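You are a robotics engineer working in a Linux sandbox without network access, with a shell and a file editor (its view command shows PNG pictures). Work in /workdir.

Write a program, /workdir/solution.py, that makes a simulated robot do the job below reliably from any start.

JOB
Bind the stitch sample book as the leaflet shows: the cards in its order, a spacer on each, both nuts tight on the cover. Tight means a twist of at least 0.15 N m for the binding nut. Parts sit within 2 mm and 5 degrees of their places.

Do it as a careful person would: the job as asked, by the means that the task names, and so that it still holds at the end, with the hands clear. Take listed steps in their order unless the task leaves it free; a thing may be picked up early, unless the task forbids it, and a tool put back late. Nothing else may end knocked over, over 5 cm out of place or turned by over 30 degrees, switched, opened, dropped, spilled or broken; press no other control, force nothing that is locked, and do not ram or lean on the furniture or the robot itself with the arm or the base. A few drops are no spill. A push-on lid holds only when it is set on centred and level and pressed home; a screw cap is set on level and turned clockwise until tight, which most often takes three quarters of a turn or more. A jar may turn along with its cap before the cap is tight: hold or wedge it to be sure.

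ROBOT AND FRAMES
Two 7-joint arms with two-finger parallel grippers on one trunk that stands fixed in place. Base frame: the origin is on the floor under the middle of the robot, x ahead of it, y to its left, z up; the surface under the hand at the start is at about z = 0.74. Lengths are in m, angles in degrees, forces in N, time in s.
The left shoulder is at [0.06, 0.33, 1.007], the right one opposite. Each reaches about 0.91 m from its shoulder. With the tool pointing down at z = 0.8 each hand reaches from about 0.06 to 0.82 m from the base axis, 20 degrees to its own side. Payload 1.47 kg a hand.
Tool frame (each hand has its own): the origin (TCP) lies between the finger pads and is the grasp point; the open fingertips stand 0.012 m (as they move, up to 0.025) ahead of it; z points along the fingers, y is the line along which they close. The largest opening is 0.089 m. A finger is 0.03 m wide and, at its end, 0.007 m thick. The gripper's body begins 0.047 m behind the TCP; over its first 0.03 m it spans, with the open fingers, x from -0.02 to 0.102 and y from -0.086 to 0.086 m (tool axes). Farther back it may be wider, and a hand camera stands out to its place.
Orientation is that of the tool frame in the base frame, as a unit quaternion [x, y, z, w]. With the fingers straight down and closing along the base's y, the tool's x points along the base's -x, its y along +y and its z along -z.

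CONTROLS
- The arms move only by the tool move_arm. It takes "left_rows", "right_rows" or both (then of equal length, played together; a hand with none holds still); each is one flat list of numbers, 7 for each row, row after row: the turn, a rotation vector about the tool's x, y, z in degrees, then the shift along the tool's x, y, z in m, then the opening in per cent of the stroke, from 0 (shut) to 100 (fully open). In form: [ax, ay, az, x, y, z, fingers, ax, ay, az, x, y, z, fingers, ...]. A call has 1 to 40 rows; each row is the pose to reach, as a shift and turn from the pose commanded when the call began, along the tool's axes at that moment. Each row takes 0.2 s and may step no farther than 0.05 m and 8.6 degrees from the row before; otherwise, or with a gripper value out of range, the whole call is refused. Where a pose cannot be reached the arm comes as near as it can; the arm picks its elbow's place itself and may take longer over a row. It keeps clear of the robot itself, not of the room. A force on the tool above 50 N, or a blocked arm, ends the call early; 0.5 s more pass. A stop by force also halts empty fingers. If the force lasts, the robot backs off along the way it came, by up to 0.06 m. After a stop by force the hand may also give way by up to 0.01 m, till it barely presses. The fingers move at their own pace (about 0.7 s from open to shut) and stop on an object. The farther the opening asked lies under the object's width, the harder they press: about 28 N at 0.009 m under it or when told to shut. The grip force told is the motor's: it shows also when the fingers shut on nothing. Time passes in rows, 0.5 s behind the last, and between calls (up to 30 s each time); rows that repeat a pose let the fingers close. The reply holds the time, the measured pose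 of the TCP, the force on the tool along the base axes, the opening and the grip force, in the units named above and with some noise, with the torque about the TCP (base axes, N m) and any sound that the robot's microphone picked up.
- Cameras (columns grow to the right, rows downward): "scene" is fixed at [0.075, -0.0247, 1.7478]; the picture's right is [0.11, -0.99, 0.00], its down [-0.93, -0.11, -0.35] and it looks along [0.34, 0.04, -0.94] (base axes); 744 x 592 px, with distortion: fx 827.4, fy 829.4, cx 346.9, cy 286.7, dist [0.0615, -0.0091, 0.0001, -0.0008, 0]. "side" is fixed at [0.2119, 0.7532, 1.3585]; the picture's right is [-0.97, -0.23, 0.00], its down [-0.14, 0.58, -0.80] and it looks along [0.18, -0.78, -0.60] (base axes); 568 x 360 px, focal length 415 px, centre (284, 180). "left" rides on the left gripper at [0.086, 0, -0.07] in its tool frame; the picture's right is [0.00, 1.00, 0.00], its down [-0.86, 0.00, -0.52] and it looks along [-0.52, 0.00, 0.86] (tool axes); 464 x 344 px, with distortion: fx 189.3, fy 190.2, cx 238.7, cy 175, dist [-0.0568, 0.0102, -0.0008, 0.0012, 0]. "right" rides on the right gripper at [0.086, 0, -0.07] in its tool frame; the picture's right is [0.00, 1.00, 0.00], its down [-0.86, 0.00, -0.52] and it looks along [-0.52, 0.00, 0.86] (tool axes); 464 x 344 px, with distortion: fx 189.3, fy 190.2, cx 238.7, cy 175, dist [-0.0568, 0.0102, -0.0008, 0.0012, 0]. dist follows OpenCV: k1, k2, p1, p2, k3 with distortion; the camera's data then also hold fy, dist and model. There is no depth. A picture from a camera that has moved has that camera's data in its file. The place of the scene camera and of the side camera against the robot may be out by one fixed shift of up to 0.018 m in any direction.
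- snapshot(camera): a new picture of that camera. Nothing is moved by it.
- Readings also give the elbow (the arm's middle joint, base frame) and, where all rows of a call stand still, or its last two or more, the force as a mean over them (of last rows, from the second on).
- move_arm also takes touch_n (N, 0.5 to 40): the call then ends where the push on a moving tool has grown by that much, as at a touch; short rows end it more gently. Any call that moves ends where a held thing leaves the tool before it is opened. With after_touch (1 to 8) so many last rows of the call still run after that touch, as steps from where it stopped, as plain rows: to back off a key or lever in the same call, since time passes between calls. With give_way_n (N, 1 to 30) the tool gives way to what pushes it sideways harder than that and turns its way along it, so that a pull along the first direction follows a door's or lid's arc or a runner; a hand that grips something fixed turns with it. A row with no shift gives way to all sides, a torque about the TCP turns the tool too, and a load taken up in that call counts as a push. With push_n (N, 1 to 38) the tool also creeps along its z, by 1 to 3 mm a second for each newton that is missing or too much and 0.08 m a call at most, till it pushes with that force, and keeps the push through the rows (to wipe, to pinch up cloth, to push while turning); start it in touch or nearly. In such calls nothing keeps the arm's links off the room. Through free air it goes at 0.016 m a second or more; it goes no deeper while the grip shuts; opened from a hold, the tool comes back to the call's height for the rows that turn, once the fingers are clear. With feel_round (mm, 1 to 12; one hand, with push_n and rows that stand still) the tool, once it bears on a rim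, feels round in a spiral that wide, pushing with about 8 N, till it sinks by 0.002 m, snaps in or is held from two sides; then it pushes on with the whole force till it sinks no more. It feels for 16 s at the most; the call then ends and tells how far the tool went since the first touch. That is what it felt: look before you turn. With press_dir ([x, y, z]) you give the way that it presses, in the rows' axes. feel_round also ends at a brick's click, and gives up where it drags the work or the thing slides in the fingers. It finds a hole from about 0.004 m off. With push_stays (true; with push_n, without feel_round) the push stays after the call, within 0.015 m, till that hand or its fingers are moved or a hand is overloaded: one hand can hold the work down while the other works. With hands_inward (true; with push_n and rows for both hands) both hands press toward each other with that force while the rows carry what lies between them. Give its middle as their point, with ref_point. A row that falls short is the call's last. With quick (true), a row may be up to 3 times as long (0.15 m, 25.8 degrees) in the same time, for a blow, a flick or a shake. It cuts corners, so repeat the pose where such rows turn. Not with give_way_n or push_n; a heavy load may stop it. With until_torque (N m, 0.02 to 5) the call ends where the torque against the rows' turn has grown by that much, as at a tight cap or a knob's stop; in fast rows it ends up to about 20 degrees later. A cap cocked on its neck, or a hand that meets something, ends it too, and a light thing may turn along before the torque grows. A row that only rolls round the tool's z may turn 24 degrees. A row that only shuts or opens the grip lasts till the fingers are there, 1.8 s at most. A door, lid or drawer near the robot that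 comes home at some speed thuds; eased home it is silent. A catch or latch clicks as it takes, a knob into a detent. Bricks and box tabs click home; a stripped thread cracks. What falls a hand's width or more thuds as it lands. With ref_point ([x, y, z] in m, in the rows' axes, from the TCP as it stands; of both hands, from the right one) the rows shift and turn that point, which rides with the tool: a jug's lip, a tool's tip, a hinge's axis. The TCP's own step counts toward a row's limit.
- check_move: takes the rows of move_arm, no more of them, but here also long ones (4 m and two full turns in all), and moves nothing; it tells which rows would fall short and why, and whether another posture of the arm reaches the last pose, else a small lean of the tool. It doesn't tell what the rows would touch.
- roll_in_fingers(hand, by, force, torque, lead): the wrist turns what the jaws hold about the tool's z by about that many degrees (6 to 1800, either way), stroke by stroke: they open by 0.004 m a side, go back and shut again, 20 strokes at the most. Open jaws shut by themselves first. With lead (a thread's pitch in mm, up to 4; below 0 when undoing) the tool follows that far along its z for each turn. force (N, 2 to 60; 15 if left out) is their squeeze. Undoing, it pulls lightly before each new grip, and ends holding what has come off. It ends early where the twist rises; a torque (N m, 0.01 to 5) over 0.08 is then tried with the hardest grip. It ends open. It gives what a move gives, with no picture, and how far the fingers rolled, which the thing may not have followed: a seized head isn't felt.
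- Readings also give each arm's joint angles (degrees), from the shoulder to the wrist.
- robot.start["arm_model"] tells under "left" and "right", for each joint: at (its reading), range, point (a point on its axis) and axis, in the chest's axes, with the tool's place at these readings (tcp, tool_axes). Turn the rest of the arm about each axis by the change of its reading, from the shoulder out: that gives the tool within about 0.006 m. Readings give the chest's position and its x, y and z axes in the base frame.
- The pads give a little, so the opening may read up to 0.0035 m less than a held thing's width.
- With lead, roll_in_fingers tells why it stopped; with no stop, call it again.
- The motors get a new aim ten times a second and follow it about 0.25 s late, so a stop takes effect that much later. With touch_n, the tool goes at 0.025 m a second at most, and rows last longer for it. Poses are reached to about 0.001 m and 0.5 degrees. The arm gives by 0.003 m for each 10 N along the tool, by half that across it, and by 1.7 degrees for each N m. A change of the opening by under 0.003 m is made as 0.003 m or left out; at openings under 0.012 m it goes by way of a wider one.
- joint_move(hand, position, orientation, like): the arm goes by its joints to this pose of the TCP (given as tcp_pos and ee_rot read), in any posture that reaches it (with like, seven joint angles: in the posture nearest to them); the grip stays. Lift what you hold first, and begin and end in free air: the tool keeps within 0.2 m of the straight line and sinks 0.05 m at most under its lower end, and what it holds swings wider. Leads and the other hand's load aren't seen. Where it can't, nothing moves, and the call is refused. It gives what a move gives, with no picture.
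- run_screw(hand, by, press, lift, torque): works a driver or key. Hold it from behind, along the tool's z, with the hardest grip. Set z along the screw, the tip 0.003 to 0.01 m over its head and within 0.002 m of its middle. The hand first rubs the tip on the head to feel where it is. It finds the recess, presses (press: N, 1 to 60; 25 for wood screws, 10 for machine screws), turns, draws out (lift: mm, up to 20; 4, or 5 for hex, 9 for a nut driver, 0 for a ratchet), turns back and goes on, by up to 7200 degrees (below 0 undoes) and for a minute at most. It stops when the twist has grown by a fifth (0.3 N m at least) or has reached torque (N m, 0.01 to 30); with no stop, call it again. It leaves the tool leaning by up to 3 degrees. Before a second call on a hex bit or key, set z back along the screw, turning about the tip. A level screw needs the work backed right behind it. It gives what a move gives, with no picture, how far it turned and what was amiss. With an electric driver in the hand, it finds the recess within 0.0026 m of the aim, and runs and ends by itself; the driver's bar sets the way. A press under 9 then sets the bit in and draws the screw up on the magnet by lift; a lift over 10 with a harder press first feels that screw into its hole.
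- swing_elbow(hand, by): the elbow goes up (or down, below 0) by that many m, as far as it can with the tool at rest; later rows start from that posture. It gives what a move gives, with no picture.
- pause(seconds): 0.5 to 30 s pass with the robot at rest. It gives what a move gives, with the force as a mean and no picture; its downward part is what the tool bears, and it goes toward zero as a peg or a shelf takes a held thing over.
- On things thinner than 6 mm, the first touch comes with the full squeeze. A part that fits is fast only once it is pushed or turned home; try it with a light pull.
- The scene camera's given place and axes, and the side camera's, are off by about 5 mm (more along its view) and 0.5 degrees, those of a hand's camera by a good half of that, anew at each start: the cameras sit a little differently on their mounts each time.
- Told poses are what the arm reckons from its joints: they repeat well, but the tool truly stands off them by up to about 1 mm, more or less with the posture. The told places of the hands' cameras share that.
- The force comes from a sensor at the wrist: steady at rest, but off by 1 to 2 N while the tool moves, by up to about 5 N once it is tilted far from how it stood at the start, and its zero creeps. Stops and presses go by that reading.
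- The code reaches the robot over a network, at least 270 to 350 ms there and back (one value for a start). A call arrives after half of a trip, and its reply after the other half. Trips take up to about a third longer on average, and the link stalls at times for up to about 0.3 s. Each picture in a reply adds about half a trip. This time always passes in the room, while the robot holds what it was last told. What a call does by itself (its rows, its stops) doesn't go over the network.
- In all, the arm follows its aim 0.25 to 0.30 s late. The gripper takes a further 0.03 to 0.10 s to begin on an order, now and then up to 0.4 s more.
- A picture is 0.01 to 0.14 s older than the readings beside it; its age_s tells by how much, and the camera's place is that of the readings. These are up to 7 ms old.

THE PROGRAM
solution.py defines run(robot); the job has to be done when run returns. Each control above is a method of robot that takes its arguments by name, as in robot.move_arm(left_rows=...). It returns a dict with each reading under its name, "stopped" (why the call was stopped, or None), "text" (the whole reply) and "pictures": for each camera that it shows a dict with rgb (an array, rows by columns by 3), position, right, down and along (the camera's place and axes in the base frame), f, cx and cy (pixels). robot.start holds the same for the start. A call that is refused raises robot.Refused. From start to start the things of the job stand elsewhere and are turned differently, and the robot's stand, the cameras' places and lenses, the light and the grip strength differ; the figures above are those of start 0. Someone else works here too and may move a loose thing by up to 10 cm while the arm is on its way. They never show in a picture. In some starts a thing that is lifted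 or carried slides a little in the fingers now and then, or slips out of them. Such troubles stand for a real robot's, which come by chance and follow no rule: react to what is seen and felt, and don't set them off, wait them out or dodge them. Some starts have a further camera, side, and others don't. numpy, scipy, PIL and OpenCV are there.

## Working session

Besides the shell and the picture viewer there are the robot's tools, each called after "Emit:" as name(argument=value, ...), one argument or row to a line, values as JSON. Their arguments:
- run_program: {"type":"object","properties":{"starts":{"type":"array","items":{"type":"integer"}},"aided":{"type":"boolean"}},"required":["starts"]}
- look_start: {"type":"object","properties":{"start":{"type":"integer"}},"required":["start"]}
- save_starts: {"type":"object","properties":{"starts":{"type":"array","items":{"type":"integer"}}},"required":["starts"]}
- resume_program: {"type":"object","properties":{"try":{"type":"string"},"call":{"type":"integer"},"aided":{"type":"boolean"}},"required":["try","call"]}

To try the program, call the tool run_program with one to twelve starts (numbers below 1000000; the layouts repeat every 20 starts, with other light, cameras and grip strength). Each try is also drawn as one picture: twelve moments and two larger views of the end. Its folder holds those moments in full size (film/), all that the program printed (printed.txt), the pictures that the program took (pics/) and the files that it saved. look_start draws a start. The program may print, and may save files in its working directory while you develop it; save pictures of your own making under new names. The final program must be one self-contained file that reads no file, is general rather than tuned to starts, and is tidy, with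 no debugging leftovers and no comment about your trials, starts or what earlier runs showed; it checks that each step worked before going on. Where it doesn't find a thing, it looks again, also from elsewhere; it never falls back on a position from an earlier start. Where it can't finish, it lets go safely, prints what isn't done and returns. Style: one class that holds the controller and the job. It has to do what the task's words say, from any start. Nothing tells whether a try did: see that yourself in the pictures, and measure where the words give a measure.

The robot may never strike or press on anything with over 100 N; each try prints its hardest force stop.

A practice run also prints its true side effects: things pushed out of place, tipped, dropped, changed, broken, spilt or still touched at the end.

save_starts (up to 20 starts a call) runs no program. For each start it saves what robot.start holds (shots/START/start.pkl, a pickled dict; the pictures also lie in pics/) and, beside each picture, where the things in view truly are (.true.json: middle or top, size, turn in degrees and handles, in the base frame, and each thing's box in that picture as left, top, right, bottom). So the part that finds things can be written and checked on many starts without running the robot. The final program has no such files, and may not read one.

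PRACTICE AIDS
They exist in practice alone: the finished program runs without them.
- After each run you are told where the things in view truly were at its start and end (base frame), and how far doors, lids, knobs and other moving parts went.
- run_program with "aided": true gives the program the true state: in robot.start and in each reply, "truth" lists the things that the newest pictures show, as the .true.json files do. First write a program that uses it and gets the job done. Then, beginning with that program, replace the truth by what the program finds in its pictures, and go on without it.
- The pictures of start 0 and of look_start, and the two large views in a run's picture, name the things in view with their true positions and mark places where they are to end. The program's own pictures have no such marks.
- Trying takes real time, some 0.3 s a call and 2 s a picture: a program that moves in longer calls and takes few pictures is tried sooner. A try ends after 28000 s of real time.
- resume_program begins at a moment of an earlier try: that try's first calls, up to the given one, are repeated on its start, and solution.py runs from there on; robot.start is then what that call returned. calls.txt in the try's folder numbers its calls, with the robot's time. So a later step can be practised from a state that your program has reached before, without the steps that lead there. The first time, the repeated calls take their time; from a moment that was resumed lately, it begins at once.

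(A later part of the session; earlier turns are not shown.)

```bash
cd /workdir && sed -n 1,520p src/c_job.py
```

```text
# ---------------------------------------------------------------- ways to grip

DOWN = turn('x', 180)
JAW_ROOM = 0.007            # between each open finger and the part
PUSH = 0.06                 # how far the fingers go to push a part out of a corner
LEAN = 24                   # how far the tool may lean at the board with its camera down,
STEEP_LEAN = 60             # and with its camera up
NUT_GRIP = shift(z=fingertip(NUT.width) - 0.007) @ DOWN     # the pose of a well held nut in the tool frame


def flat_grasps(part, depth):
    """Ways to take a flat part: by its long edges, or by its faces if it stands steeply.

    Each gives the tool's pose at full depth, how much of that depth it can spare, and a cost.
    One that is square to the part holds poorly unless it is deep: only a corner of the pads gets low enough.
    An awkward one is only good for laying the part down somewhere else.
    """
    shape, pose = part.shape, part.pose
    sine, cosine = np.abs(unit(pose[2, 1:3]))
    steep, width = sine > 0.77, shape.width * cosine + shape.height * sine
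    edge = (shape.width * sine * (1 if steep else -1) + shape.height * cosine) / 2
    depth, least = (0.014, 0.006) if steep else (depth, 0.002)
    places, leans = (0, 12, -12, 24, -24, 40, -40, 58, -58), (0, 6, -6, 10, -10, 14, -14)
    for along, half, lean in itertools.product(places, (0, 180), leans):
        place = carried(pose, (along * MM, 0, -shape.height / 2)) + (0, 0, edge)
        tool = shift(*place) @ turn('z', yaw_of(pose) + half) @ DOWN @ turn('y', lean)
        slant = abs(tool[:3, 2] @ pose[:3, 0])
        yield SimpleNamespace(
            pose=tool @ shift(z=depth - 0.0075 * slant - fingertip(width)), width=width,
            spare=depth - least + 0.004 * slant, square=slant < 0.08,
            awkward=abs(along) > 30 or slant > 0.3 or sine > (0.2 if shape is SPACER else 0.09),
            cost=0.008 * abs(along) + 0.02 * abs(lean) + 1.2 * slant)


def nut_grasps(part):
    """The same for a nut. One that lies tilted is taken by the ends of its level diameter,
    one that lies upside down with the lean that leaves most room for turning it over."""
    axis, tilted = part.pose[:3, 2], tilt_of(part.pose) > 20
    heading = np.arctan2(axis[1], axis[0]) / DEG if tilted else 0
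    yaws = (0, 15, -15, 180, 165, 195) if tilted else range(0, 360, 15)
    for yaw, lean, aside in itertools.product(yaws, steps(LEAN, LEAN / 2), (0, 7, -7, 12, -12)):
        tool = shift(*(part.pose @ KNOB)[:3, 3]) @ turn('z', heading + yaw) @ DOWN @ turn('y', lean)
        cost = 0.08 * abs(aside) + 0.3 * (tilted and yaw % 180 != 0)
        yield SimpleNamespace(
            pose=tool @ shift(aside * MM, 0, -(NUT_GRIP @ KNOB)[2, 3]), width=NUT.width, spare=0.003,
            square=False, awkward=bool(part.stray or lean or aside),
            cost=cost + (0.12 * (lean + LEAN) if axis[2] < -0.9 else 0.02 * abs(lean)))


# ---------------------------------------------------------------- the controller and the job

HANDS = {'left': 1, 'right': -1}
ATTEMPTS = 16
EASY_POSTURE = (40, 30, -15, 90, 10, 65)    # the first six joints with the elbow up and the shoulder unwound
GRIPPER_HULL = np.vstack([box((-0.02,), (-0.086, 0.086), (-0.047,)), box((0.11,), (-0.03, 0.03), (-0.047, -0.11)),
                          box((-0.05,), (-0.05, 0.05), (-0.11,))])
LEAFLET_FOOT = box(steps(0.21, 0.003), np.arange(0, 0.06, 0.004), (0,))


def cheapest(options):
    return min(options, key=lambda option: option.cost, default=None)


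class Binder:
    """Finds the parts, stacks them on the posts and tightens the nuts, with whichever hand is nearer."""

    def __init__(self, robot):
        self.robot, self.readings = robot, robot.start
        self.arms = {hand: self.describe_arm(hand) for hand in HANDS}
        self.hand = None        # the hand that is out at work
        self.held = None        # the part that it holds, with its pose in the tool frame
        self.book = shift(z=TABLE_GUESS + TABLE_DEPTH)
        self.leaflet = None
        self.fixtures = JIG.top  # points on what is fixed to the board, in the book's frame
        self.loose = []         # the parts last seen lying about
        self.misses = []        # in the present step: the tool's poses at grips that failed,
        self.pushes = []        # those from which it pushed a part,
        self.phantoms = []      # and sightings that a close look did not bear out
        self.layers = 0         # how many parts are on the posts
        self.fastened = []      # the hand that tightened each nut, and its pose then in the book's frame
        self.to_do = (['finding the back cover', 'reading the leaflet']
                      + [f'{shape.name} {layer // 2 + 1}' for layer, shape in enumerate(LAYERS[:-1])]
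                      + ['the front cover', 'the first nut', 'the second nut', 'trying the first nut again'])

    def describe_arm(self, hand):
        model, start = self.readings['arm_model'][hand], self.readings
        points, axis = np.array(model['point']), np.array(model['tool_axes'][2])
        wrist = points[5] - model['tcp']
        tool = self.measured(hand)
        return SimpleNamespace(
            shoulder=points[1] @ np.array(start['chest axes']) + start['chest position'],
            span=np.linalg.norm(points[3] - points[1]) + np.linalg.norm(points[5] - points[3]),
            behind=wrist @ axis, aside=np.linalg.norm(np.cross(wrist, axis)),
            sense=np.sign(axis @ model['axis'][6]), aim=tool, gap=start[hand + '_finger_gap'],
            camera=inverse(tool) @ make_view(start['pictures'][hand]).camera, mount=np.eye(4),
            offset=np.eye(4), book=None)

    # ------------------------------------------------------------ what an arm can do

    @property
    def arm(self):
        return self.arms[self.hand]

    def reading(self, name):
        return self.readings[f'{self.hand}_{name}']

    def measured(self, hand):
        return frame(Rotation.from_quat(self.readings[hand + '_ee_rot']).as_matrix(), self.readings[hand + '_tcp_pos'])

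    def reaches(self, hand, pose):
        arm = self.arms[hand]
        flange = carried(pose, (0, 0, arm.behind)) - arm.shoulder
        sideways = np.linalg.norm(np.cross(flange, pose[:3, 2]))
        return np.hypot(flange @ pose[:3, 2], sideways - arm.aside) < arm.span - 0.014

    def within_reach(self, hand, pose):
        """The pose drawn level toward the shoulder until the arm reaches it."""
        toward = (self.arms[hand].shoulder - pose[:3, 3]) * (1, 1, 0)
        options = (shift(*toward * share) @ pose for share in np.arange(0, 0.6, 0.01))
        return next((option for option in options if self.reaches(hand, option)), pose)

    def wrist(self, hand):
        """The last joint's angle, counted clockwise as seen from above."""
        return self.arms[hand].sense * self.readings[hand + '_joint angles'][6]

    def bearing(self, hand, pose):
        """The direction in which a pose lies from a shoulder."""
        return np.arctan2(*(pose[:3, 3] - self.arms[hand].shoulder)[1::-1]) / DEG

    def wrist_plan(self, hand, start, wrist, goal, free=True):
        """The turn about the vertical between two poses, and about where the last joint ends.
        In free air it is the long way round if that joint needs it."""
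        swing = wrapped(self.bearing(hand, goal) - self.bearing(hand, start))
        short = wrapped(yaw_of(goal) - yaw_of(start))
        ends = {way: wrist + swing - way for way in (short, short - 360, short + 360)}
        way = short if abs(ends[short]) < 175 or not free else min(ends, key=lambda option: abs(ends[option]))
        return way, ends[way]

    def wrist_at(self, hand, pose):
        return self.wrist_plan(hand, self.arms[hand].aim, self.wrist(hand), pose)[1]

    def strain(self, hand, pose):
        """A cost for how far the tool points back toward its own shoulder, or steeply away from it."""
        shoulder = shift(*self.arms[hand].shoulder)
        back = apart(pose @ shift(z=-0.1), shoulder) - apart(pose, shoulder)
        return max(0.0, 5 * back, -40 * (back + 0.05))

    def clears_leaflet(self, pose):
        if self.leaflet is None:
            return True
        x, y, z = carried(inverse(self.leaflet) @ pose, GRIPPER_HULL).T
        return not ((np.abs(x) < 0.235) & (y < 0.33) & (z < 0.012) & (z > -0.2)).any()

    def feasible(self, hand, pose):
        return (self.reaches(hand, pose) and self.reaches(hand, shift(z=0.07) @ pose)
                and abs(self.wrist_at(hand, pose)) < 160 and self.clears_leaflet(pose))

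    def viewpoint(self, pose):
        """The pose drawn back as far as the arm's reach and the leaflet demand."""
        pose = self.within_reach(self.hand, pose)
        while not self.clears_leaflet(pose):
            pose = shift(x=-0.01) @ pose
        return pose

    def easy_yaw(self, hand):
        """With this yaw the camera points to the middle, and the wrist has room to both sides."""
        return -90 * HANDS[hand]

    def wound_up(self):
        """Whether the shoulder or the wrist has swung over to its other side, where the arm errs differently."""
        first, second, third, _, _, sixth, _ = self.reading('joint angles')
        return sixth < 0 or abs(second) > 15 and max(abs(first), abs(third)) > 85

    def hands(self):
        """Both hands, the one at work first."""
        return sorted(HANDS, key=lambda hand: hand != self.hand)

    # ------------------------------------------------------------ moving

    def play(self, rows, **options):
        """Plays rows of shift (m) and turn (rad) from the commanded pose, and keeps track of that pose."""
        arm, rows = self.arm, np.array(rows)
        opening = np.full((len(rows), 1), min(100.0, 100 * arm.gap / STROKE))
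        flat = np.hstack([rows[:, 3:] / DEG, rows[:, :3], opening]).ravel().tolist()
        self.readings = self.robot.move_arm(**{self.hand + '_rows': flat}, **options)
        actual, aim = self.measured(self.hand), arm.aim @ twist(rows[-1])
        if self.readings['stopped']:
            ends = np.vstack([np.zeros(6), rows, 2 * rows[-1] - (rows[-2] if len(rows) > 1 else 0)])
            path = [arm.aim @ twist(first + share * (second - first))
                    for first, second in zip(ends, ends[1:]) for share in np.arange(0, 1, 0.1)]
            aim = min(path, key=lambda pose: np.linalg.norm(untwist(inverse(pose) @ actual) * np.repeat([1, 0.1], 3)))
        error = untwist(inverse(aim) @ actual)
        astray = np.linalg.norm(error[:3]) > 0.006 or np.linalg.norm(error[3:]) > 2.5 * DEG
        arm.aim = aim @ twist(error * (1 if astray else 0 if options else 0.2))
        note('play', self, len(rows), error, options, astray)  # DEV
        return not self.readings['stopped'] and not astray

    def move(self, *goals, step=0.04, **options):
        """Moves through the poses, and tells whether it got there."""
        path, wrist = [self.arm.aim], self.wrist(self.hand)
        for goal in goals:
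            start = path[-1]
            free = min(start[2, 3], goal[2, 3]) > self.travel_height() - 0.003
            way, wrist = self.wrist_plan(self.hand, start, wrist, goal, free)
            lean = untwist(inverse(start) @ turn('z', -way) @ goal) * np.repeat([0, 1], 3)
            length = goal[:3, 3] - start[:3, 3]
            count = max(1, np.linalg.norm(length) / step, (abs(way) + np.linalg.norm(lean) / DEG) / 8)
            for share in np.linspace(0, 1, int(np.ceil(count)) + 1)[1:]:
                rotation = turn('z', way * share) @ start @ twist(lean * share)
                path.append(frame(rotation[:3, :3], start[:3, 3] + length * share))
        path = path[1:] + path[-1:] * (0 if options else 2)
        while path:
            rows = [untwist(inverse(self.arm.aim) @ pose) for pose in path[:40]]
            rows = list(itertools.takewhile(lambda row: np.linalg.norm(row[3:]) < 170 * DEG, rows))
            if not self.play(rows, **options):
                return False
            path = path[len(rows):]
        return True

    def fly(self, goal):
        """Goes to a pose by way of a height that clears the posts."""
        start = self.arm.aim
        height = max(self.travel_height(), min(start[2, 3], goal[2, 3]))
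        if self.held:
            lowest = body(self.held.shape, goal @ self.held.grip)[:, 2].min()
            height = max(height, goal[2, 3] + self.book[2, 3] + POST_HEIGHT + 0.012 - lowest)
        return self.move(*(at_height(pose, height) for pose in (start, goal) if pose[2, 3] < height - 0.002), goal)

    def unwind(self, goal):
        """Takes the hand into free air, and there the arm into an easy posture with the tool turned as for a goal."""
        middle = frame(self.arm.aim[:3, :3], (0.5, HANDS[self.hand] * 0.12, TABLE_GUESS + 0.2))
        if not self.fly(middle):
            self.readings = self.robot.swing_elbow(hand=self.hand, by=0.3)
            self.fly(middle)
        if self.arm.aim[2, 3] > self.travel_height() + 0.03:
            wrist = self.arm.sense * wrapped(self.bearing(self.hand, goal) - yaw_of(goal))
            self.readings = self.robot.joint_move(
                hand=self.hand, position=middle[:3, 3].tolist(), like=[*EASY_POSTURE, float(wrist)],
                orientation=Rotation.from_matrix(goal[:3, :3]).as_quat().tolist())
            self.arm.aim = self.measured(self.hand)
            note('UNWOUND', self.reading('joint angles'), self.readings['stopped'])  # DEV

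    def travel(self, goal):
        """Flies to a pose. If the arm falls short or winds up on the way, it sets out anew from an easy posture."""
        if self.fly(goal) and not self.wound_up():
            return True
        if self.held and not self.holds():
            return False
        with contextlib.suppress(self.robot.Refused):
            self.unwind(goal)
        return self.fly(goal)

    def reach(self, goal):
        """Travels to a pose at which the arm's posture doesn't matter."""
        return self.fly(goal) or self.travel(goal)

    def travel_height(self):
        return self.book[2, 3] + POST_HEIGHT + 0.046

    def rise(self):
        if self.arm.aim[2, 3] < self.travel_height():
            self.move(at_height(self.arm.aim, self.travel_height()), step=0.015)

    def withdraw(self):
        """Rises back along the tool's own axis, the way that it came in."""
        self.move(backed(self.arm.aim, max(self.travel_height(), self.arm.aim[2, 3])), step=0.015)

    def lower(self, goal, force, step=0.002):
        """Goes gently to a pose, stops at a touch, and tells how much height is left."""
        self.move(goal, step=step, touch_n=force)
        return self.measured(self.hand)[2, 3] - goal[2, 3]

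    def roll(self, degrees, sink=0.0, rate=24.0, **options):
        """Sets the fingers, then turns the tool about its own axis while it goes ahead by sink."""
        shares = np.linspace(0, 1, int(np.ceil(abs(degrees) / rate)) + 1)
        return self.play([(0, 0, sink * share, 0, 0, degrees * DEG * share) for share in shares], **options)

    def fingers(self, gap):
        self.arm.gap = gap
        self.play(np.zeros((2, 6)))

    def holds(self):
        gap = self.reading('finger_gap')
        return gap > 0.0006 and abs(gap - self.held.gap) < 0.0028 and self.reading('grip_force') > 3

    def touch(self, spots, force, yaws=(0, 90, 180, 270), reach=0.004):
        """Brings shut fingers down on the first of some spots on the book that suits an arm, and up to reach past it.
        Gives how far over the spot they met something."""
        for hand, spot in itertools.product(self.hands(), spots):
            tools = [shift(*spot) @ turn('z', yaw) @ DOWN @ shift(z=-fingertip(0)) for yaw in yaws]
            tools = [tool for tool in tools if self.feasible(hand, self.book @ tool)]
            if tools:
                self.use(hand)
                self.arm.gap = 0
                tool = min((self.book @ tool for tool in tools), key=lambda tool: -tool[:3, 0] @ self.arm.aim[:3, 0])
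                if self.travel(at_height(tool, max(self.travel_height(), tool[2, 3] + 0.012))):
                    self.lower(shift(z=0.004) @ tool, force, 0.005)
                    return self.lower(shift(z=-reach) @ tool, force) - reach
        raise RuntimeError('the book is out of reach')

    def gauge(self, spot, force, references):
        """Touches a spot on the book. If it seems off, a touch on a known height takes out the arm's own error."""
        high = self.touch([spot], force)
        if 0.001 < abs(high) < 0.0045:
            error = self.touch(references, 2.5, (0, 180))
            note('REFERENCE', high * 1e3, error * 1e3)  # DEV
            if abs(error) < 0.0035:
                self.book = self.arm.book = shift(z=error) @ self.book
            high = self.touch([spot], force)
        return high

    def park(self):
        place = shift(0.32, HANDS[self.hand] * 0.39, TABLE_GUESS + 0.27)
        self.reach(place @ turn('z', self.easy_yaw(self.hand)) @ DOWN)

    def use(self, hand):
        """Makes this the hand at work, with the other one out of its way."""
        if hand != self.hand:
            self.hand = next(other for other in HANDS if other != hand)
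            self.park()
            self.hand = hand
            if self.arm.book is not None:
                self.book = self.arm.book

    # ------------------------------------------------------------ looking

    def view_of(self, camera, picture):
        view = make_view(picture)
        if camera not in HANDS:
            return view
        arm = self.arms[camera]
        view.tool, view.reading = arm.offset @ view.camera @ inverse(arm.camera), self.measured(camera)
        view.camera = view.tool @ arm.camera @ arm.mount
        return without(view, *gripper_bodies(view.tool, self.readings[camera + '_finger_gap']))

    def look(self, camera=None):
        camera = camera or self.hand
        return self.view_of(camera, self.robot.snapshot(camera=camera)['pictures'][camera])

    def look_from(self, pose):
        self.travel(self.viewpoint(pose))
        return self.look()

    def uncluttered(self, view):
        """The view without the nuts on the posts and the leaflet, whose drawings look much like the parts."""
        margin = 0.001 + 0.022 * np.linalg.norm(view.camera[:3, 3] - self.book[:3, 3])
        hidden = [body(NUT, self.nut_seat(post), margin) for post in range(len(self.fastened))]
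        if self.leaflet is not None:
            hidden.append(carried(self.leaflet, box(steps(0.215, 0.043), np.linspace(0.006, 0.31, 9), (0,))))
        return without(view, *hidden)

    def overlook(self, hand, x, y, height):
        """A picture with the hand's camera high over a place."""
        self.use(hand)
        self.arm.gap = STROKE
        tool = turn('z', self.easy_yaw(hand)) @ DOWN @ turn('y', 12)
        return self.look_from(shift(x, y, self.book[2, 3] + height) @ tool @ shift(x=-0.02))

    def outlooks(self):
        """Pictures of the work place, each from somewhere else."""
        x, y = self.book[:2, 3] if self.book[0, 3] else (0.5, 0.0)
        hands = self.hands()
        yield self.look('scene')
        for hand in hands:
            yield self.overlook(hand, x - 0.06, y + HANDS[hand] * 0.17, 0.2)
        self.park()
        yield self.look('scene')
        places = (0.03, 0.0), (-0.18, 0.05), (-0.16, 0.28), (0.03, 0.28)
        for hand, (ahead, aside) in itertools.product(hands[::-1], places):
            yield self.overlook(hand, x + ahead, np.clip(y + HANDS[hand] * aside, -0.45, 0.45), 0.15)

    # ------------------------------------------------------------ keeping track of the parts

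    def seat(self, layer):
        return self.book @ shift(y=CARD.spine - LAYERS[layer].spine, z=(layer + 1) * CARD.height)

    def nut_seat(self, post):
        return self.seat(len(LAYERS) - 1) @ shift(POSTS[post], COVER.spine, NUT.height)

    def stack(self, layers):
        """The corners of the back cover with so many parts on it."""
        return body(CARD, self.book @ shift(z=layers * CARD.height), 0.001, layers * CARD.height)

    def on_book(self, nut):
        return nut.pose[2, 3] > self.book[2, 3] + STACK_HEIGHT

    def floor(self, points):
        """The height of the board, or of the table beside it, under each point."""
        places = carried(inverse(self.book), points)[:, :2]
        on_board = ((places > BOARD[0]) & (places < BOARD[1])).all(1)
        return self.book[2, 3] - np.where(on_board, BOARD_DEPTH, TABLE_DEPTH)

    def obstacles(self, near, radius, but=None):
        """Points on top of all that stands within a radius of a pose."""
        things = [(self.book, self.fixtures), (self.leaflet, LEAFLET_FOOT)]
        things += [(self.seat(layer), LAYERS[layer].top) for layer in range(self.layers)[-2:]]
        things += [(self.nut_seat(post), NUT.top) for post in range(len(self.fastened))]
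        things += [(part.pose, part.shape.top) for part in self.loose if part is not but]
        points = np.vstack([carried(*thing) for thing in things])
        return points[np.linalg.norm(points[:, :2] - near[:2, 3], axis=1) < radius]

    def settle(self, part, slack):
        """Calls a part a stray unless it lies as parts are laid out. That, or the floor under it, tells its height."""
        shape, level = part.shape, levelled(part.pose)
        floor = self.floor(carried(level, 1.1 * NUT_RIM[:, :3]) if shape is NUT else body(shape, level))
        lying = floor.max() + shape.height
        if shape is NUT:
            neat, height = np.ptp(floor) == 0 and part.pose[2, 2] > 0, lying
        else:
            square = abs((yaw_of(level) - yaw_of(self.book) + 45) % 90 - 45) < 4
            neat, height = square and apart(level, self.book) > 0.11, self.book[2, 3] + REST_HEIGHT
        part.stray = not (neat and tilt_of(part.pose) < 3 and abs(level[2, 3] - height) < slack)
        if not part.stray:
            part.pose = at_height(level, height)
        elif shape is not NUT and tilt_of(part.pose) < 6 and level[2, 3] < lying + 0.0018 and part.pose[2, 2] > 0:
            part.pose = at_height(level, np.clip(level[2, 3], floor.min() + shape.height, lying))

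    def sight_nuts(self, views, place, radius, count):
        """The nuts round a place: those that lie low, where the book may hide part of them, and those on the book."""
        rises, x, y, z = range(-9, 19, 3) if len(views) > 1 else (0,), *self.book[:3, 3]
        beside = [without(view, self.stack(self.layers)) for view in views]
        fits = find_nuts(beside, (*place, z + 0.006), radius, count, rises)
        if self.layers == len(LAYERS):
            fits += filter(self.on_book, find_nuts(views, (x, y, z + STACK_HEIGHT + 0.009), 0.08, 2, rises))
        return distinct(fits, lambda *poses: apart(*poses) < 0.02)

    def survey(self, views, shape, near=None, tilted=False, slack=0.015):
        """Notes the loose parts of a shape that some views show near a pose, or anywhere, and gives them."""
        views = [self.uncluttered(view) for view in views]
        place, radius, count = ((0.5, 0.0), 0.5, 14) if near is None else (near[:2, 3], 0.13, 6)
        centre = (*place, self.book[2, 3] + 0.008)
        if shape is NUT:
            fits = self.sight_nuts(views, place, radius, count // 2 + 1)
        else:
            fits = find_flat(views, shape, centre, radius, count, tilted)
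        if shape is SPACER and tilted and near is None:
            fits += [found for found in find_standing(without(views[0], self.stack(self.layers)), centre, radius)
                     if not any(self.same(part, found) for part in fits + self.loose)]
        note('survey', shape.name, len(views), [(round(f.support, 2), untwist(f.pose), round(tilt_of(f.pose))) for f in fits])  # DEV
        for found in fits:
            self.settle(found, slack)
            self.loose = [part for part in self.loose if not self.same(part, found)]
        self.loose += fits
        return fits

    def suits(self, part, shape, colour):
        return part.shape is shape and (colour is None or np.linalg.norm(part.tint - colour) < 0.2)

    def same(self, first, second):
        """Whether two sightings are of one part."""
        if not self.suits(first, second.shape, second.tint):
            return False
        if first.shape is SPACER:
            return in_line(first.pose, second.pose, 0.026, 12)
        return first.shape is not NUT or apart(first.pose, second.pose) < 0.026

    def forget(self, part):
        self.loose = [other for other in self.loose if other is not part]

    def known(self, shape, colour=None):
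        return [part for part in self.loose if self.suits(part, shape, colour)]

    def doubts(self, part):
        return sum(other.shape is part.shape and apart(other.pose, part.pose) < 0.02 for other in self.phantoms)

    def seek(self, shape, colour, count):
        """The known loose parts of a kind; looks round until there are enough of them or no place is left."""
        def short():
            return sum(not self.doubts(part) for part in self.known(shape, colour)) < count

        for number, view in enumerate(self.outlooks() if short() else ()):
            self.survey([view], shape)
            if number > 2 and shape is not NUT and short():
                self.survey([view], shape, tilted=True)
            if not short():
                break
        if not self.known(shape, colour):
            raise RuntimeError(f'a {shape.name} is nowhere to be seen')
        return self.known(shape, colour)

    # ------------------------------------------------------------ getting ready

    def find_book(self, views):
        for view in itertools.chain(views, self.outlooks()):
            found = best(find_flat([view], BACK, (0.5, 0.0, self.book[2, 3]), 0.45, 14))
            if found and found.support > 0.7:
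                self.book = levelled(slid(view, found.pose, self.book[2, 3]))
                return
        raise RuntimeError('the back cover is nowhere to be seen')

    def nearer_hand(self, pose):
        return min(HANDS, key=lambda hand: np.linalg.norm(self.arms[hand].shoulder - pose[:3, 3]))

    def leaflet_views(self, views):
        """Pictures of the leaflet from in front of it, by either hand and from more than one distance."""
        foot = shift(*self.book[:3, 3] + (0.14, 0, -TABLE_DEPTH)) @ turn('z', -90)
        for view in views:
            found = find_leaflet(view, foot)
            if found.support > 0.75:
                self.leaflet = found.pose
                break
        hands = sorted(HANDS, key=lambda hand: hand != self.nearer_hand(foot))
        for distance, hand in itertools.product((0.27, 0.34), hands):
            self.use(hand)
            sheet = foot @ LEAFLET_SLOPE if self.leaflet is None else self.leaflet
            camera = sheet @ shift(-0.03 * HANDS[hand], 0.27) @ turn('x', 8) @ shift(z=distance) @ turn('y', 180)
            self.arm.gap, before = STROKE, self.arm.aim
            self.reach(self.within_reach(hand, camera @ inverse(self.arm.camera)))
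            view = self.look()
            self.reach(before)
            found = find_leaflet(view, foot)
            note('leaflet', found.support, untwist(inverse(sheet) @ found.pose))  # DEV
            if found.support > 0.55:
                self.leaflet = found.pose
                yield view

    def read_leaflet(self, views):
        """The cards' tints in the leaflet's order."""
```

```bash
cd /workdir && sed -n 520,850p src/c_job.py
```

```text
        """The cards' tints in the leaflet's order."""
        for view in self.leaflet_views(views):
            for earlier, shape in itertools.product(views, (CARD, COVER, SPACER)):
                self.survey([earlier], shape)
            cards = self.seek(CARD, None, SAMPLES)
            if len(cards) < SAMPLES:
                raise RuntimeError('a card is nowhere to be seen')
            order = read_order(view, self.leaflet, np.array([card.tint for card in cards]))
            if order is not None:
                return order
        raise RuntimeError('the leaflet could not be read')

    def book_views(self, hand):
        """Three pictures of the back cover with the hand turned three ways, and its pose by each of them."""
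        for lift in (0, 0.02, 0.04):
            views, poses = [], []
            for yaw, height in ((0, 0.09), (self.easy_yaw(hand), 0.12), (-165 * HANDS[hand], 0.09)):
                above = shift(*self.book[:3, 3]) @ shift(z=height + lift)
                self.travel(self.within_reach(hand, above @ turn('z', yaw) @ DOWN))
                view = self.look()
                found = best(find_flat([self.uncluttered(view)], BACK, self.book[:3, 3], 0.12, 5))
                if not found:
                    break
                reverse = found.pose[:3, 0] @ self.book[:3, 0] < 0
                self.book = at_height(levelled(found.pose), self.book[2, 3]) @ turn('z', 180 * reverse)
                views.append(view)
                poses.append(found.pose @ turn('z', 180 * reverse))
            else:
                return views, poses
        raise RuntimeError('the back cover does not show from close by')

    def align(self, views):
        """Finds the fixed shift between the arm's readings and its camera's told places, and moves the views by it."""
        slopes = np.vstack([np.hstack([view.tool[:3, :3], np.eye(3)[:, :2]]) for view in views])
        misses = np.concatenate([(view.reading - view.tool)[:3, 3] for view in views])
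        in_tool, level = np.split(np.linalg.lstsq(slopes, misses, rcond=None)[0], [3])
        note('aligned', in_tool * 1e3, level * 1e3)  # DEV
        self.arm.camera, self.arm.offset = shift(*-in_tool) @ self.arm.camera, shift(*level)
        for view in views:
            view.camera = self.arm.offset @ view.camera

    def calibrate(self, hand):
        """Finds where the book stands for this hand, and how its camera sits, by three looks and a touch."""
        self.use(hand)
        self.arm.gap = 0.05
        views, poses = self.book_views(hand)
        side = turn('z', 0 if posts_side(views, poses) > 0 else 180)
        self.align(views)
        rough = fit(views, BACK, self.book, (5, 5, 3, 0, 0, 1), (4, 0.4), (2, 2, 1.2, 0.8), poses)
        self.book = self.arm.book = rough.pose @ side
        height = self.touch([(x, -0.01, 0) for x in (0, 0.06, -0.06)], 2.5, (90, 270), 0.009)
        self.rise()
        self.use(hand)
        if abs(height) > 0.007:
            raise RuntimeError('the back cover was not felt where it was seen')
        exact = fit(views, BACK, shift(z=height) @ rough.pose, (3, 3, 0, 0, 0, 1), (4, 0.4), (2, 2, 1.2, 0.8), poses)
        note('calibrated', hand, rough.support, untwist(rough.pose), exact.support, untwist(exact.pose), untwist(exact.mount))  # DEV
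        if exact.support < 0.6:
            raise RuntimeError('the back cover could not be measured')
        self.arm.mount = exact.mount
        self.book = self.arm.book = exact.pose @ side

    # ------------------------------------------------------------ choosing a part and a grip

    def headroom(self, obstacles, tool, width, room=JAW_ROOM):
        """How much deeper the fingers could go, standing open by some room round a width and shutting on it."""
        x, y, z = carried(inverse(tool), obstacles).T
        outside = np.abs(y) - width / 2 - room
        setback = np.interp(outside, (0.0085, 0.009, 0.016, 0.03), (0, 0.018, 0.03, 0.06))
        near = (np.abs(x) < 0.017) & (outside > -room - 0.001) & (outside < 0.05)
        span = width / 2 + room + 0.007
        tips = carried(tool, box((-0.015, 0.015), (-span, span), (fingertip(width),)))
        return min((z + setback - fingertip(width))[near].min(initial=1), (tips[:, 2] - self.floor(tips)).min())

    def seats(self):
        """The poses in which the next flat part may lie on the posts."""
        seat = self.seat(self.layers)
        return [seat, seat @ turn('z', 180)] if LAYERS[self.layers] is SPACER else [seat]

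    def over_post(self, hand):
        """The tool's pose that grips the next nut on its seat."""
        return shift(*self.nut_seat(len(self.fastened))[:3, 3]) @ turn('z', self.easy_yaw(hand)) @ inverse(NUT_GRIP)

    def placeable(self, hand, shape, grip):
        """Whether a hand can bring a part to its place, given the part's pose in the tool frame."""
        if shape is NUT:
            return self.feasible(hand, self.over_post(hand))
        return any(self.feasible(hand, seat @ inverse(grip)) for seat in self.seats())

    def plan(self, part):
        """The best hand and grip for a part. Strays come cheap, most of all near the book, and covered parts dear."""
        shape, obstacles = part.shape, self.obstacles(part.pose, 0.15, part)
        x, y, z = carried(inverse(part.pose), obstacles).T
        covered = ((np.abs(x) < shape.length / 2) & (np.abs(y) < shape.width / 2) & (z > 0.002)).any()
        in_the_way = apart(part.pose, self.book) < 0.09 and (shape is not NUT or self.on_book(part))
        urgency = part.stray * (15 if in_the_way else 2 * (shape is not NUT)) - 3 * covered - 8 * self.doubts(part)
        depth = 0.006 if self.layers < len(LAYERS) - 2 else 0.0045
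        grasps = nut_grasps(part) if shape is NUT else flat_grasps(part, depth)
        chosen = SimpleNamespace(cost=np.inf)
        for grasp in sorted(grasps, key=lambda grasp: grasp.cost):
            if grasp.cost - urgency > chosen.cost:
                break
            lack = max(0.0, 0.0004 - self.headroom(obstacles, grasp.pose, grasp.width))
            pose, shallow, blocked = grasp.pose @ shift(z=-min(lack, grasp.spare)), lack > 0.0005, lack > grasp.spare
            risk = 100 * lack + 3 * blocked + 0.4 * (shallow and grasp.square) + sum(
                0.3 * (apart(pose, miss) < 0.08) + 0.4 * (apart(pose, miss) < 0.008 and askew(pose, miss) < 9)
                for miss in self.misses)
            for hand in HANDS:
                feasible = self.feasible(hand, pose)
                awkward = grasp.awkward or not self.placeable(hand, shape, inverse(pose) @ part.pose)
                cost = (grasp.cost + risk + awkward + 20 * (not feasible) - urgency
                        + np.linalg.norm(pose[:3, 3] - self.arms[hand].shoulder) + 0.1 * (hand != self.hand)
                        + abs(wrapped(yaw_of(pose) - self.easy_yaw(hand))) / 900 + self.strain(hand, pose))
                chosen = cheapest([chosen, SimpleNamespace(
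                    part=part, hand=hand, pose=pose, width=grasp.width, cost=cost, awkward=awkward, feasible=feasible,
                    shallow=shallow, blocked=blocked)])
        return chosen

    def glance(self, plan):
        """Looks at a flat part from close above, and gives it if it lies on its rests there."""
        part = plan.part
        self.arm.gap = part.shape.width + 0.02
        view = self.look_from(at_height(plan.pose, self.travel_height()))
        fits = self.survey([view], part.shape, part.pose, slack=0.0023)
        return [found for found in fits if not found.stray and apart(found.pose, part.pose) < 0.03]

    def study(self, plan):
        """Looks at a part from three sides, and gives those of its shape that lie near enough to be seen well."""
        part, shape = plan.part, plan.part.shape
        self.arm.gap = STROKE
        if shape is NUT:
            height, yaw, places = 0.1, self.easy_yaw(self.hand), ((-36, 0), (-71, -45), (-71, 45))
        else:
            height, yaw, places = 0.125, yaw_of(plan.pose), ((20, 0), (-30, -60), (-30, 60))
        if shape is NUT and apart(part.pose, self.book) < 0.11:
            height += 0.025
        hover = shift(*part.pose[:2, 3], self.book[2, 3] + height) @ turn('z', yaw) @ DOWN
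        views = [self.look_from(hover @ shift(x * MM, y * MM)) for x, y in places]
        for other in (CARD, COVER, SPACER, NUT):
            if other is not shape and self.known(other):
                self.survey(views[:1], other, part.pose)
        fits = self.survey(views, shape, part.pose, True, 0.004 if shape is NUT else 0.002)
        return [found for found in fits if apart(found.pose, part.pose) < (0.05 if shape is NUT else 0.12)]

    def inspect(self, plan):
        """Gives the parts that a close look at a planned grip shows well enough to grip them."""
        part = plan.part
        self.forget(part)
        fits = [] if part.shape is NUT or part.stray else self.glance(plan)
        fits = fits or self.study(plan)
        self.phantoms = [seen for seen in [*self.phantoms, part] if not any(
            self.suits(found, seen.shape, seen.tint) and apart(found.pose, seen.pose) < 0.04 for found in fits)]
        return fits

    def locate(self, shape, colour, count):
        """Chooses a part of a kind and looks at it. Gives the plan to take it, or None if that needs another look."""
        if self.readings['clock'] > PATIENCE:
            raise RuntimeError('the job was taking too long')
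        plan = cheapest(map(self.plan, self.seek(shape, colour, count)))
        self.use(plan.hand)
        fresh, plans = self.inspect(plan), []
        for part in fresh:
            if not part.stray:
                rests = [carried(inverse(self.book) @ part.pose, rest) for rest in shape.rests]
                self.fixtures = np.vstack([self.fixtures, *rests])
        for plan in map(self.plan, self.known(shape, colour)):
            plan.ready = plan.hand == self.hand and any(plan.part is part for part in fresh)
            plan.cost -= 0.25 * plan.ready
            plans.append(plan)
        plan = cheapest(plans)
        note('plan', plan and (plan.hand, plan.ready, plan.part.stray, plan.cost, 'A' * bool(plan.awkward) + 'S' * bool(plan.shallow) + 'B' * bool(plan.blocked) + '!' * (not plan.feasible), untwist(inverse(plan.part.pose) @ plan.pose @ DOWN)))  # DEV
        if plan and not plan.feasible and plan.ready:
            raise RuntimeError(f'a {shape.name} lies out of reach')
        return plan if plan and plan.ready else None

    # ------------------------------------------------------------ picking up and putting down

    def reach_round(self, plan):
        """Brings the open fingers down round a part; where it lies low, they feel for what it lies on."""
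        self.arm.gap = plan.width + 2 * JAW_ROOM
        top = body(plan.part.shape, plan.part.pose)[:, 2].max()
        if not self.travel(backed(plan.pose, max(self.travel_height(), top + 0.04))):
            return False
        if not plan.shallow:
            return self.lower(plan.pose, 4, 0.005) < 0.0025
        advance = fingertip(plan.width) - fingertip(self.arm.gap)
        self.lower(shift(z=0.003) @ plan.pose, 4, 0.005)
        left = self.lower(shift(z=-advance - 0.003) @ plan.pose, 3)
        return left < 0.0048 and self.move(shift(z=left - 0.0033 if left > 0.0008 else 0) @ plan.pose)

    def lanes(self, part):
        """Ways to push a flat part along its length with shut fingers: where they set out, their way, and a cost."""
        shape, obstacles, yaw = part.shape, self.obstacles(part.pose, 0.22, part), yaw_of(part.pose)
        for sense, across, half in itertools.product((1, -1), steps(shape.width / 2, shape.width / 4), (0, 180)):
            way = carried(turn('z', yaw), (sense * PUSH, 0, 0))
            behind = carried(part.pose, (-sense * shape.length / 2, across, 0)) - 0.02 * unit(way)
            tool = shift(*behind) @ turn('z', yaw + half) @ DOWN @ shift(z=-fingertip(0))
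            stations = [shift(*way * share) @ tool for share in np.linspace(0, 1, 4)]
            depth = min(0.005, *(self.headroom(obstacles, station, 0, 0) for station in stations))
            x, y, z = carried(inverse(part.pose @ shift(sense * (shape.length + PUSH) / 2)), obstacles).T
            hits = (np.abs(x) < PUSH / 2) & (np.abs(y) < shape.width / 2) & (z > 0.001 - shape.height)
            crowd = (np.abs(x - sense * 0.01) < 0.018) & (np.abs(y) < shape.width / 2 + 0.016) & (z > -shape.height)
            tried = sum(apart(tool, earlier) < 0.03 for earlier in self.pushes)
            cost = (400 * max(0.0, 0.003 - depth) + 2 * (depth < 0.001) + hits.any() + crowd.any() + crowd.sum() / 500
                    + 5 * abs(across) + 0.6 * tried + abs(self.wrist_at(self.hand, tool)) / 1500
                    + 20 * (not all(self.feasible(self.hand, pose) for pose in (tool, shift(*way) @ tool))))
            yield SimpleNamespace(pose=tool @ shift(z=max(depth, 0.001)), way=way, cost=cost)

    def push(self, part):
        """Pushes a flat part along its length until its far end lies free."""
        lane = cheapest(self.lanes(part))
        note('push', lane.way * 1e3, lane.cost, untwist(inverse(part.pose) @ lane.pose @ shift(z=fingertip(0)) @ DOWN))  # DEV
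        self.pushes.append(lane.pose)
        self.arm.gap = 0
        if self.travel(at_height(lane.pose, max(self.travel_height(), lane.pose[2, 3] + 0.03))):
            self.lower(shift(z=0.006) @ lane.pose, 3, 0.005)
            left = self.lower(shift(z=-0.002) @ lane.pose, 2.5)
            start = shift(z=left - 0.0013) @ lane.pose
            if left < 0.005 and self.move(start):
                self.move(shift(*lane.way) @ start, step=0.005, touch_n=3)
                part.pose = shift(*self.arm.aim[:2, 3] - start[:2, 3]) @ part.pose

    def grip(self, plan):
        """Shuts the fingers on a part; tells whether it sits in them fit to go to its place."""
        part = plan.part
        self.fingers(max(0.0, plan.width - (0.012 if plan.shallow else 0.007)))
        if plan.awkward and self.reading('grip_force') < 3:
            self.fingers(0)
        self.forget(part)
        self.held = SimpleNamespace(
            shape=part.shape, tint=part.tint, grip=inverse(self.measured(self.hand)) @ part.pose,
            gap=self.reading('finger_gap') if plan.awkward else plan.width - 0.001)
        if plan.awkward or part.shape is not NUT:
            return not plan.awkward
        x, _, z = self.held.grip[:3, 3]
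        self.held.hole = shift(x, 0, z) @ DOWN
        well = self.nut_slip(self.look()) < 0.0025
        self.held.grip = shift(x, self.held.hole[1, 3], z) @ DOWN
        return well

    def take(self, plan):
        """Grips a part and lifts it; tells whether it is held fit to go to its place.
        A flat one is pushed along instead if it is hemmed in, or has been missed twice."""
        misses = sum(apart(plan.pose, miss) < 0.07 for miss in self.misses)
        if plan.part.shape is not NUT and (misses < 5 if plan.blocked else misses % 3 == 2):
            self.push(plan.part)
        elif self.reach_round(plan):
            well = self.grip(plan)
            if self.holds():
                self.withdraw()
            if not self.holds():
                self.misses.append(plan.pose)
            elif well:
                return True
            self.put_aside()
            return False
        plan.part.stray = True
        self.misses.append(plan.pose)
        self.withdraw()
        return False

    def let_go(self):
        """Opens the fingers, and notes where the part should be."""
        held, self.held = self.held, None
        self.loose.append(SimpleNamespace(shape=held.shape, tint=held.tint, pose=self.arm.aim @ held.grip, stray=True))
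        self.fingers(held.shape.width + 2 * JAW_ROOM)

    def free_place(self):
        """A tool pose that stands the held part on a clear patch of the board, leaning so that it falls the right
        way up. A hand that can bring the part to its place has to reach that patch."""
        shape, grip, obstacles, options = self.held.shape, self.held.grip, self.obstacles(self.book, 0.5), []
        if shape is NUT:
            upright = np.arctan2(grip[0, 2], -grip[2, 2]) / DEG
            lean = turn('y', STEEP_LEAN if 120 < upright < 170 else np.clip(upright, -LEAN, LEAN))
        else:
            lean = turn('x', np.copysign(25, -grip[1, 2]) if self.held.gap < 0.006 else 0)
        takers = [(hand, way) for hand in HANDS for way in (DOWN, turn('z', 180) @ DOWN)
                  if self.placeable(hand, shape, way)]
        for x, y, yaw in itertools.product(steps(0.2, 0.02), np.arange(-0.16, 0.05, 0.04), range(0, 360, 90)):
            spot = self.book @ shift(x, y, -BOARD_DEPTH) @ turn('z', yaw)
            corners = body(shape, spot @ DOWN @ lean @ grip)
            tool = shift(*spot[:3, 3] - (*corners.mean(0)[:2], corners[:, 2].min())) @ spot @ DOWN @ lean
            along, across, _ = np.abs(carried(inverse(spot), obstacles)).T
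            crowd = ((along < shape.length / 2 + 0.014) & (across < shape.width / 2 + 0.022)).sum()
            cost = (min(crowd, 1) + crowd / 500 + 500 * np.ptp(self.floor(body(shape, spot, 0.005)))
                    + 20 * (not self.feasible(self.hand, tool)) + apart(tool, self.arm.aim) + apart(tool, self.book)
                    + abs(self.wrist_at(self.hand, tool)) / 1500 + self.strain(self.hand, tool)
                    + 40 * max(0.0, apart(tool, self.book) - apart(tool @ shift(z=-0.1), self.book))
                    + 3 * (not any(self.feasible(hand, shift(z=0.06) @ spot @ way) for hand, way in takers)))
            options.append(SimpleNamespace(pose=tool, cost=cost))
        return cheapest(options).pose

    def put_aside(self):
        """Lays the part down clear of the others if it is still in the fingers; else notes where it was lost."""
        if self.holds():
            self.rise()
            goal = self.free_place()
            note('aside', untwist(inverse(self.book) @ goal @ self.held.grip))  # DEV
            if self.reach(at_height(goal, max(self.travel_height(), goal[2, 3] + 0.03))):
                self.lower(shift(z=-0.008) @ goal, 3, 0.004)
        self.let_go()
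        self.withdraw()

    # ------------------------------------------------------------ stacking

    def see_held(self, view):
        """Measures how the held flat part sits in the fingers, and gives its pose, or None if it is gone."""
        shape, pose = self.held.shape, view.tool @ self.held.grip
        slack = (2, 1, 1, 0.5 if shape is SPACER else 1.5, 2, 1)
        found = fit([view], shape, pose, slack, reaches=(2, 1.5, 1, 0.8))
        if found.support < 0.8:
            guesses = likeliest([view], shape, variations(pose, x=steps(30, 2), z=steps(4, 2), pitch=steps(30, 2)), 4)
            other = best(fit([view], shape, guess, slack, reaches=(2, 1.5, 1, 0.8)) for guess in guesses)
            found = other if other.support > found.support + 0.08 else found
        note('held', shape.name, round(found.support, 2), untwist(inverse(pose) @ found.pose), untwist(found.pose))  # DEV
        if found.support < 0.45 or not self.holds():
            return None
        self.held.grip = inverse(view.tool) @ found.pose
        return found.pose

    def tool_for(self, part_pose):
        return part_pose @ inverse(self.held.grip)

    def sight_book(self, view):
        """The book's pose by the corners of its jig, seen past the held part. If the board has moved, that is noted."""
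        view = without(view, body(self.held.shape, view.tool @ self.held.grip, 0.001), self.stack(self.layers + 1))
        for reach, yaws in ((4.5, (0,)), (12, steps(3, 1))):
            guesses = variations(self.book, steps(reach, 1.5), steps(reach, 1.5), steps(4, 1), yaw=yaws)
            found = best(fit([view], JIG, guess, (2, 2, 2, 0, 0, reach / 30), reaches=(1.5, 1.2, 0.8))
                         for guess in (self.book, *likeliest([view], JIG, guesses)))
            if found.support > 0.6:
```

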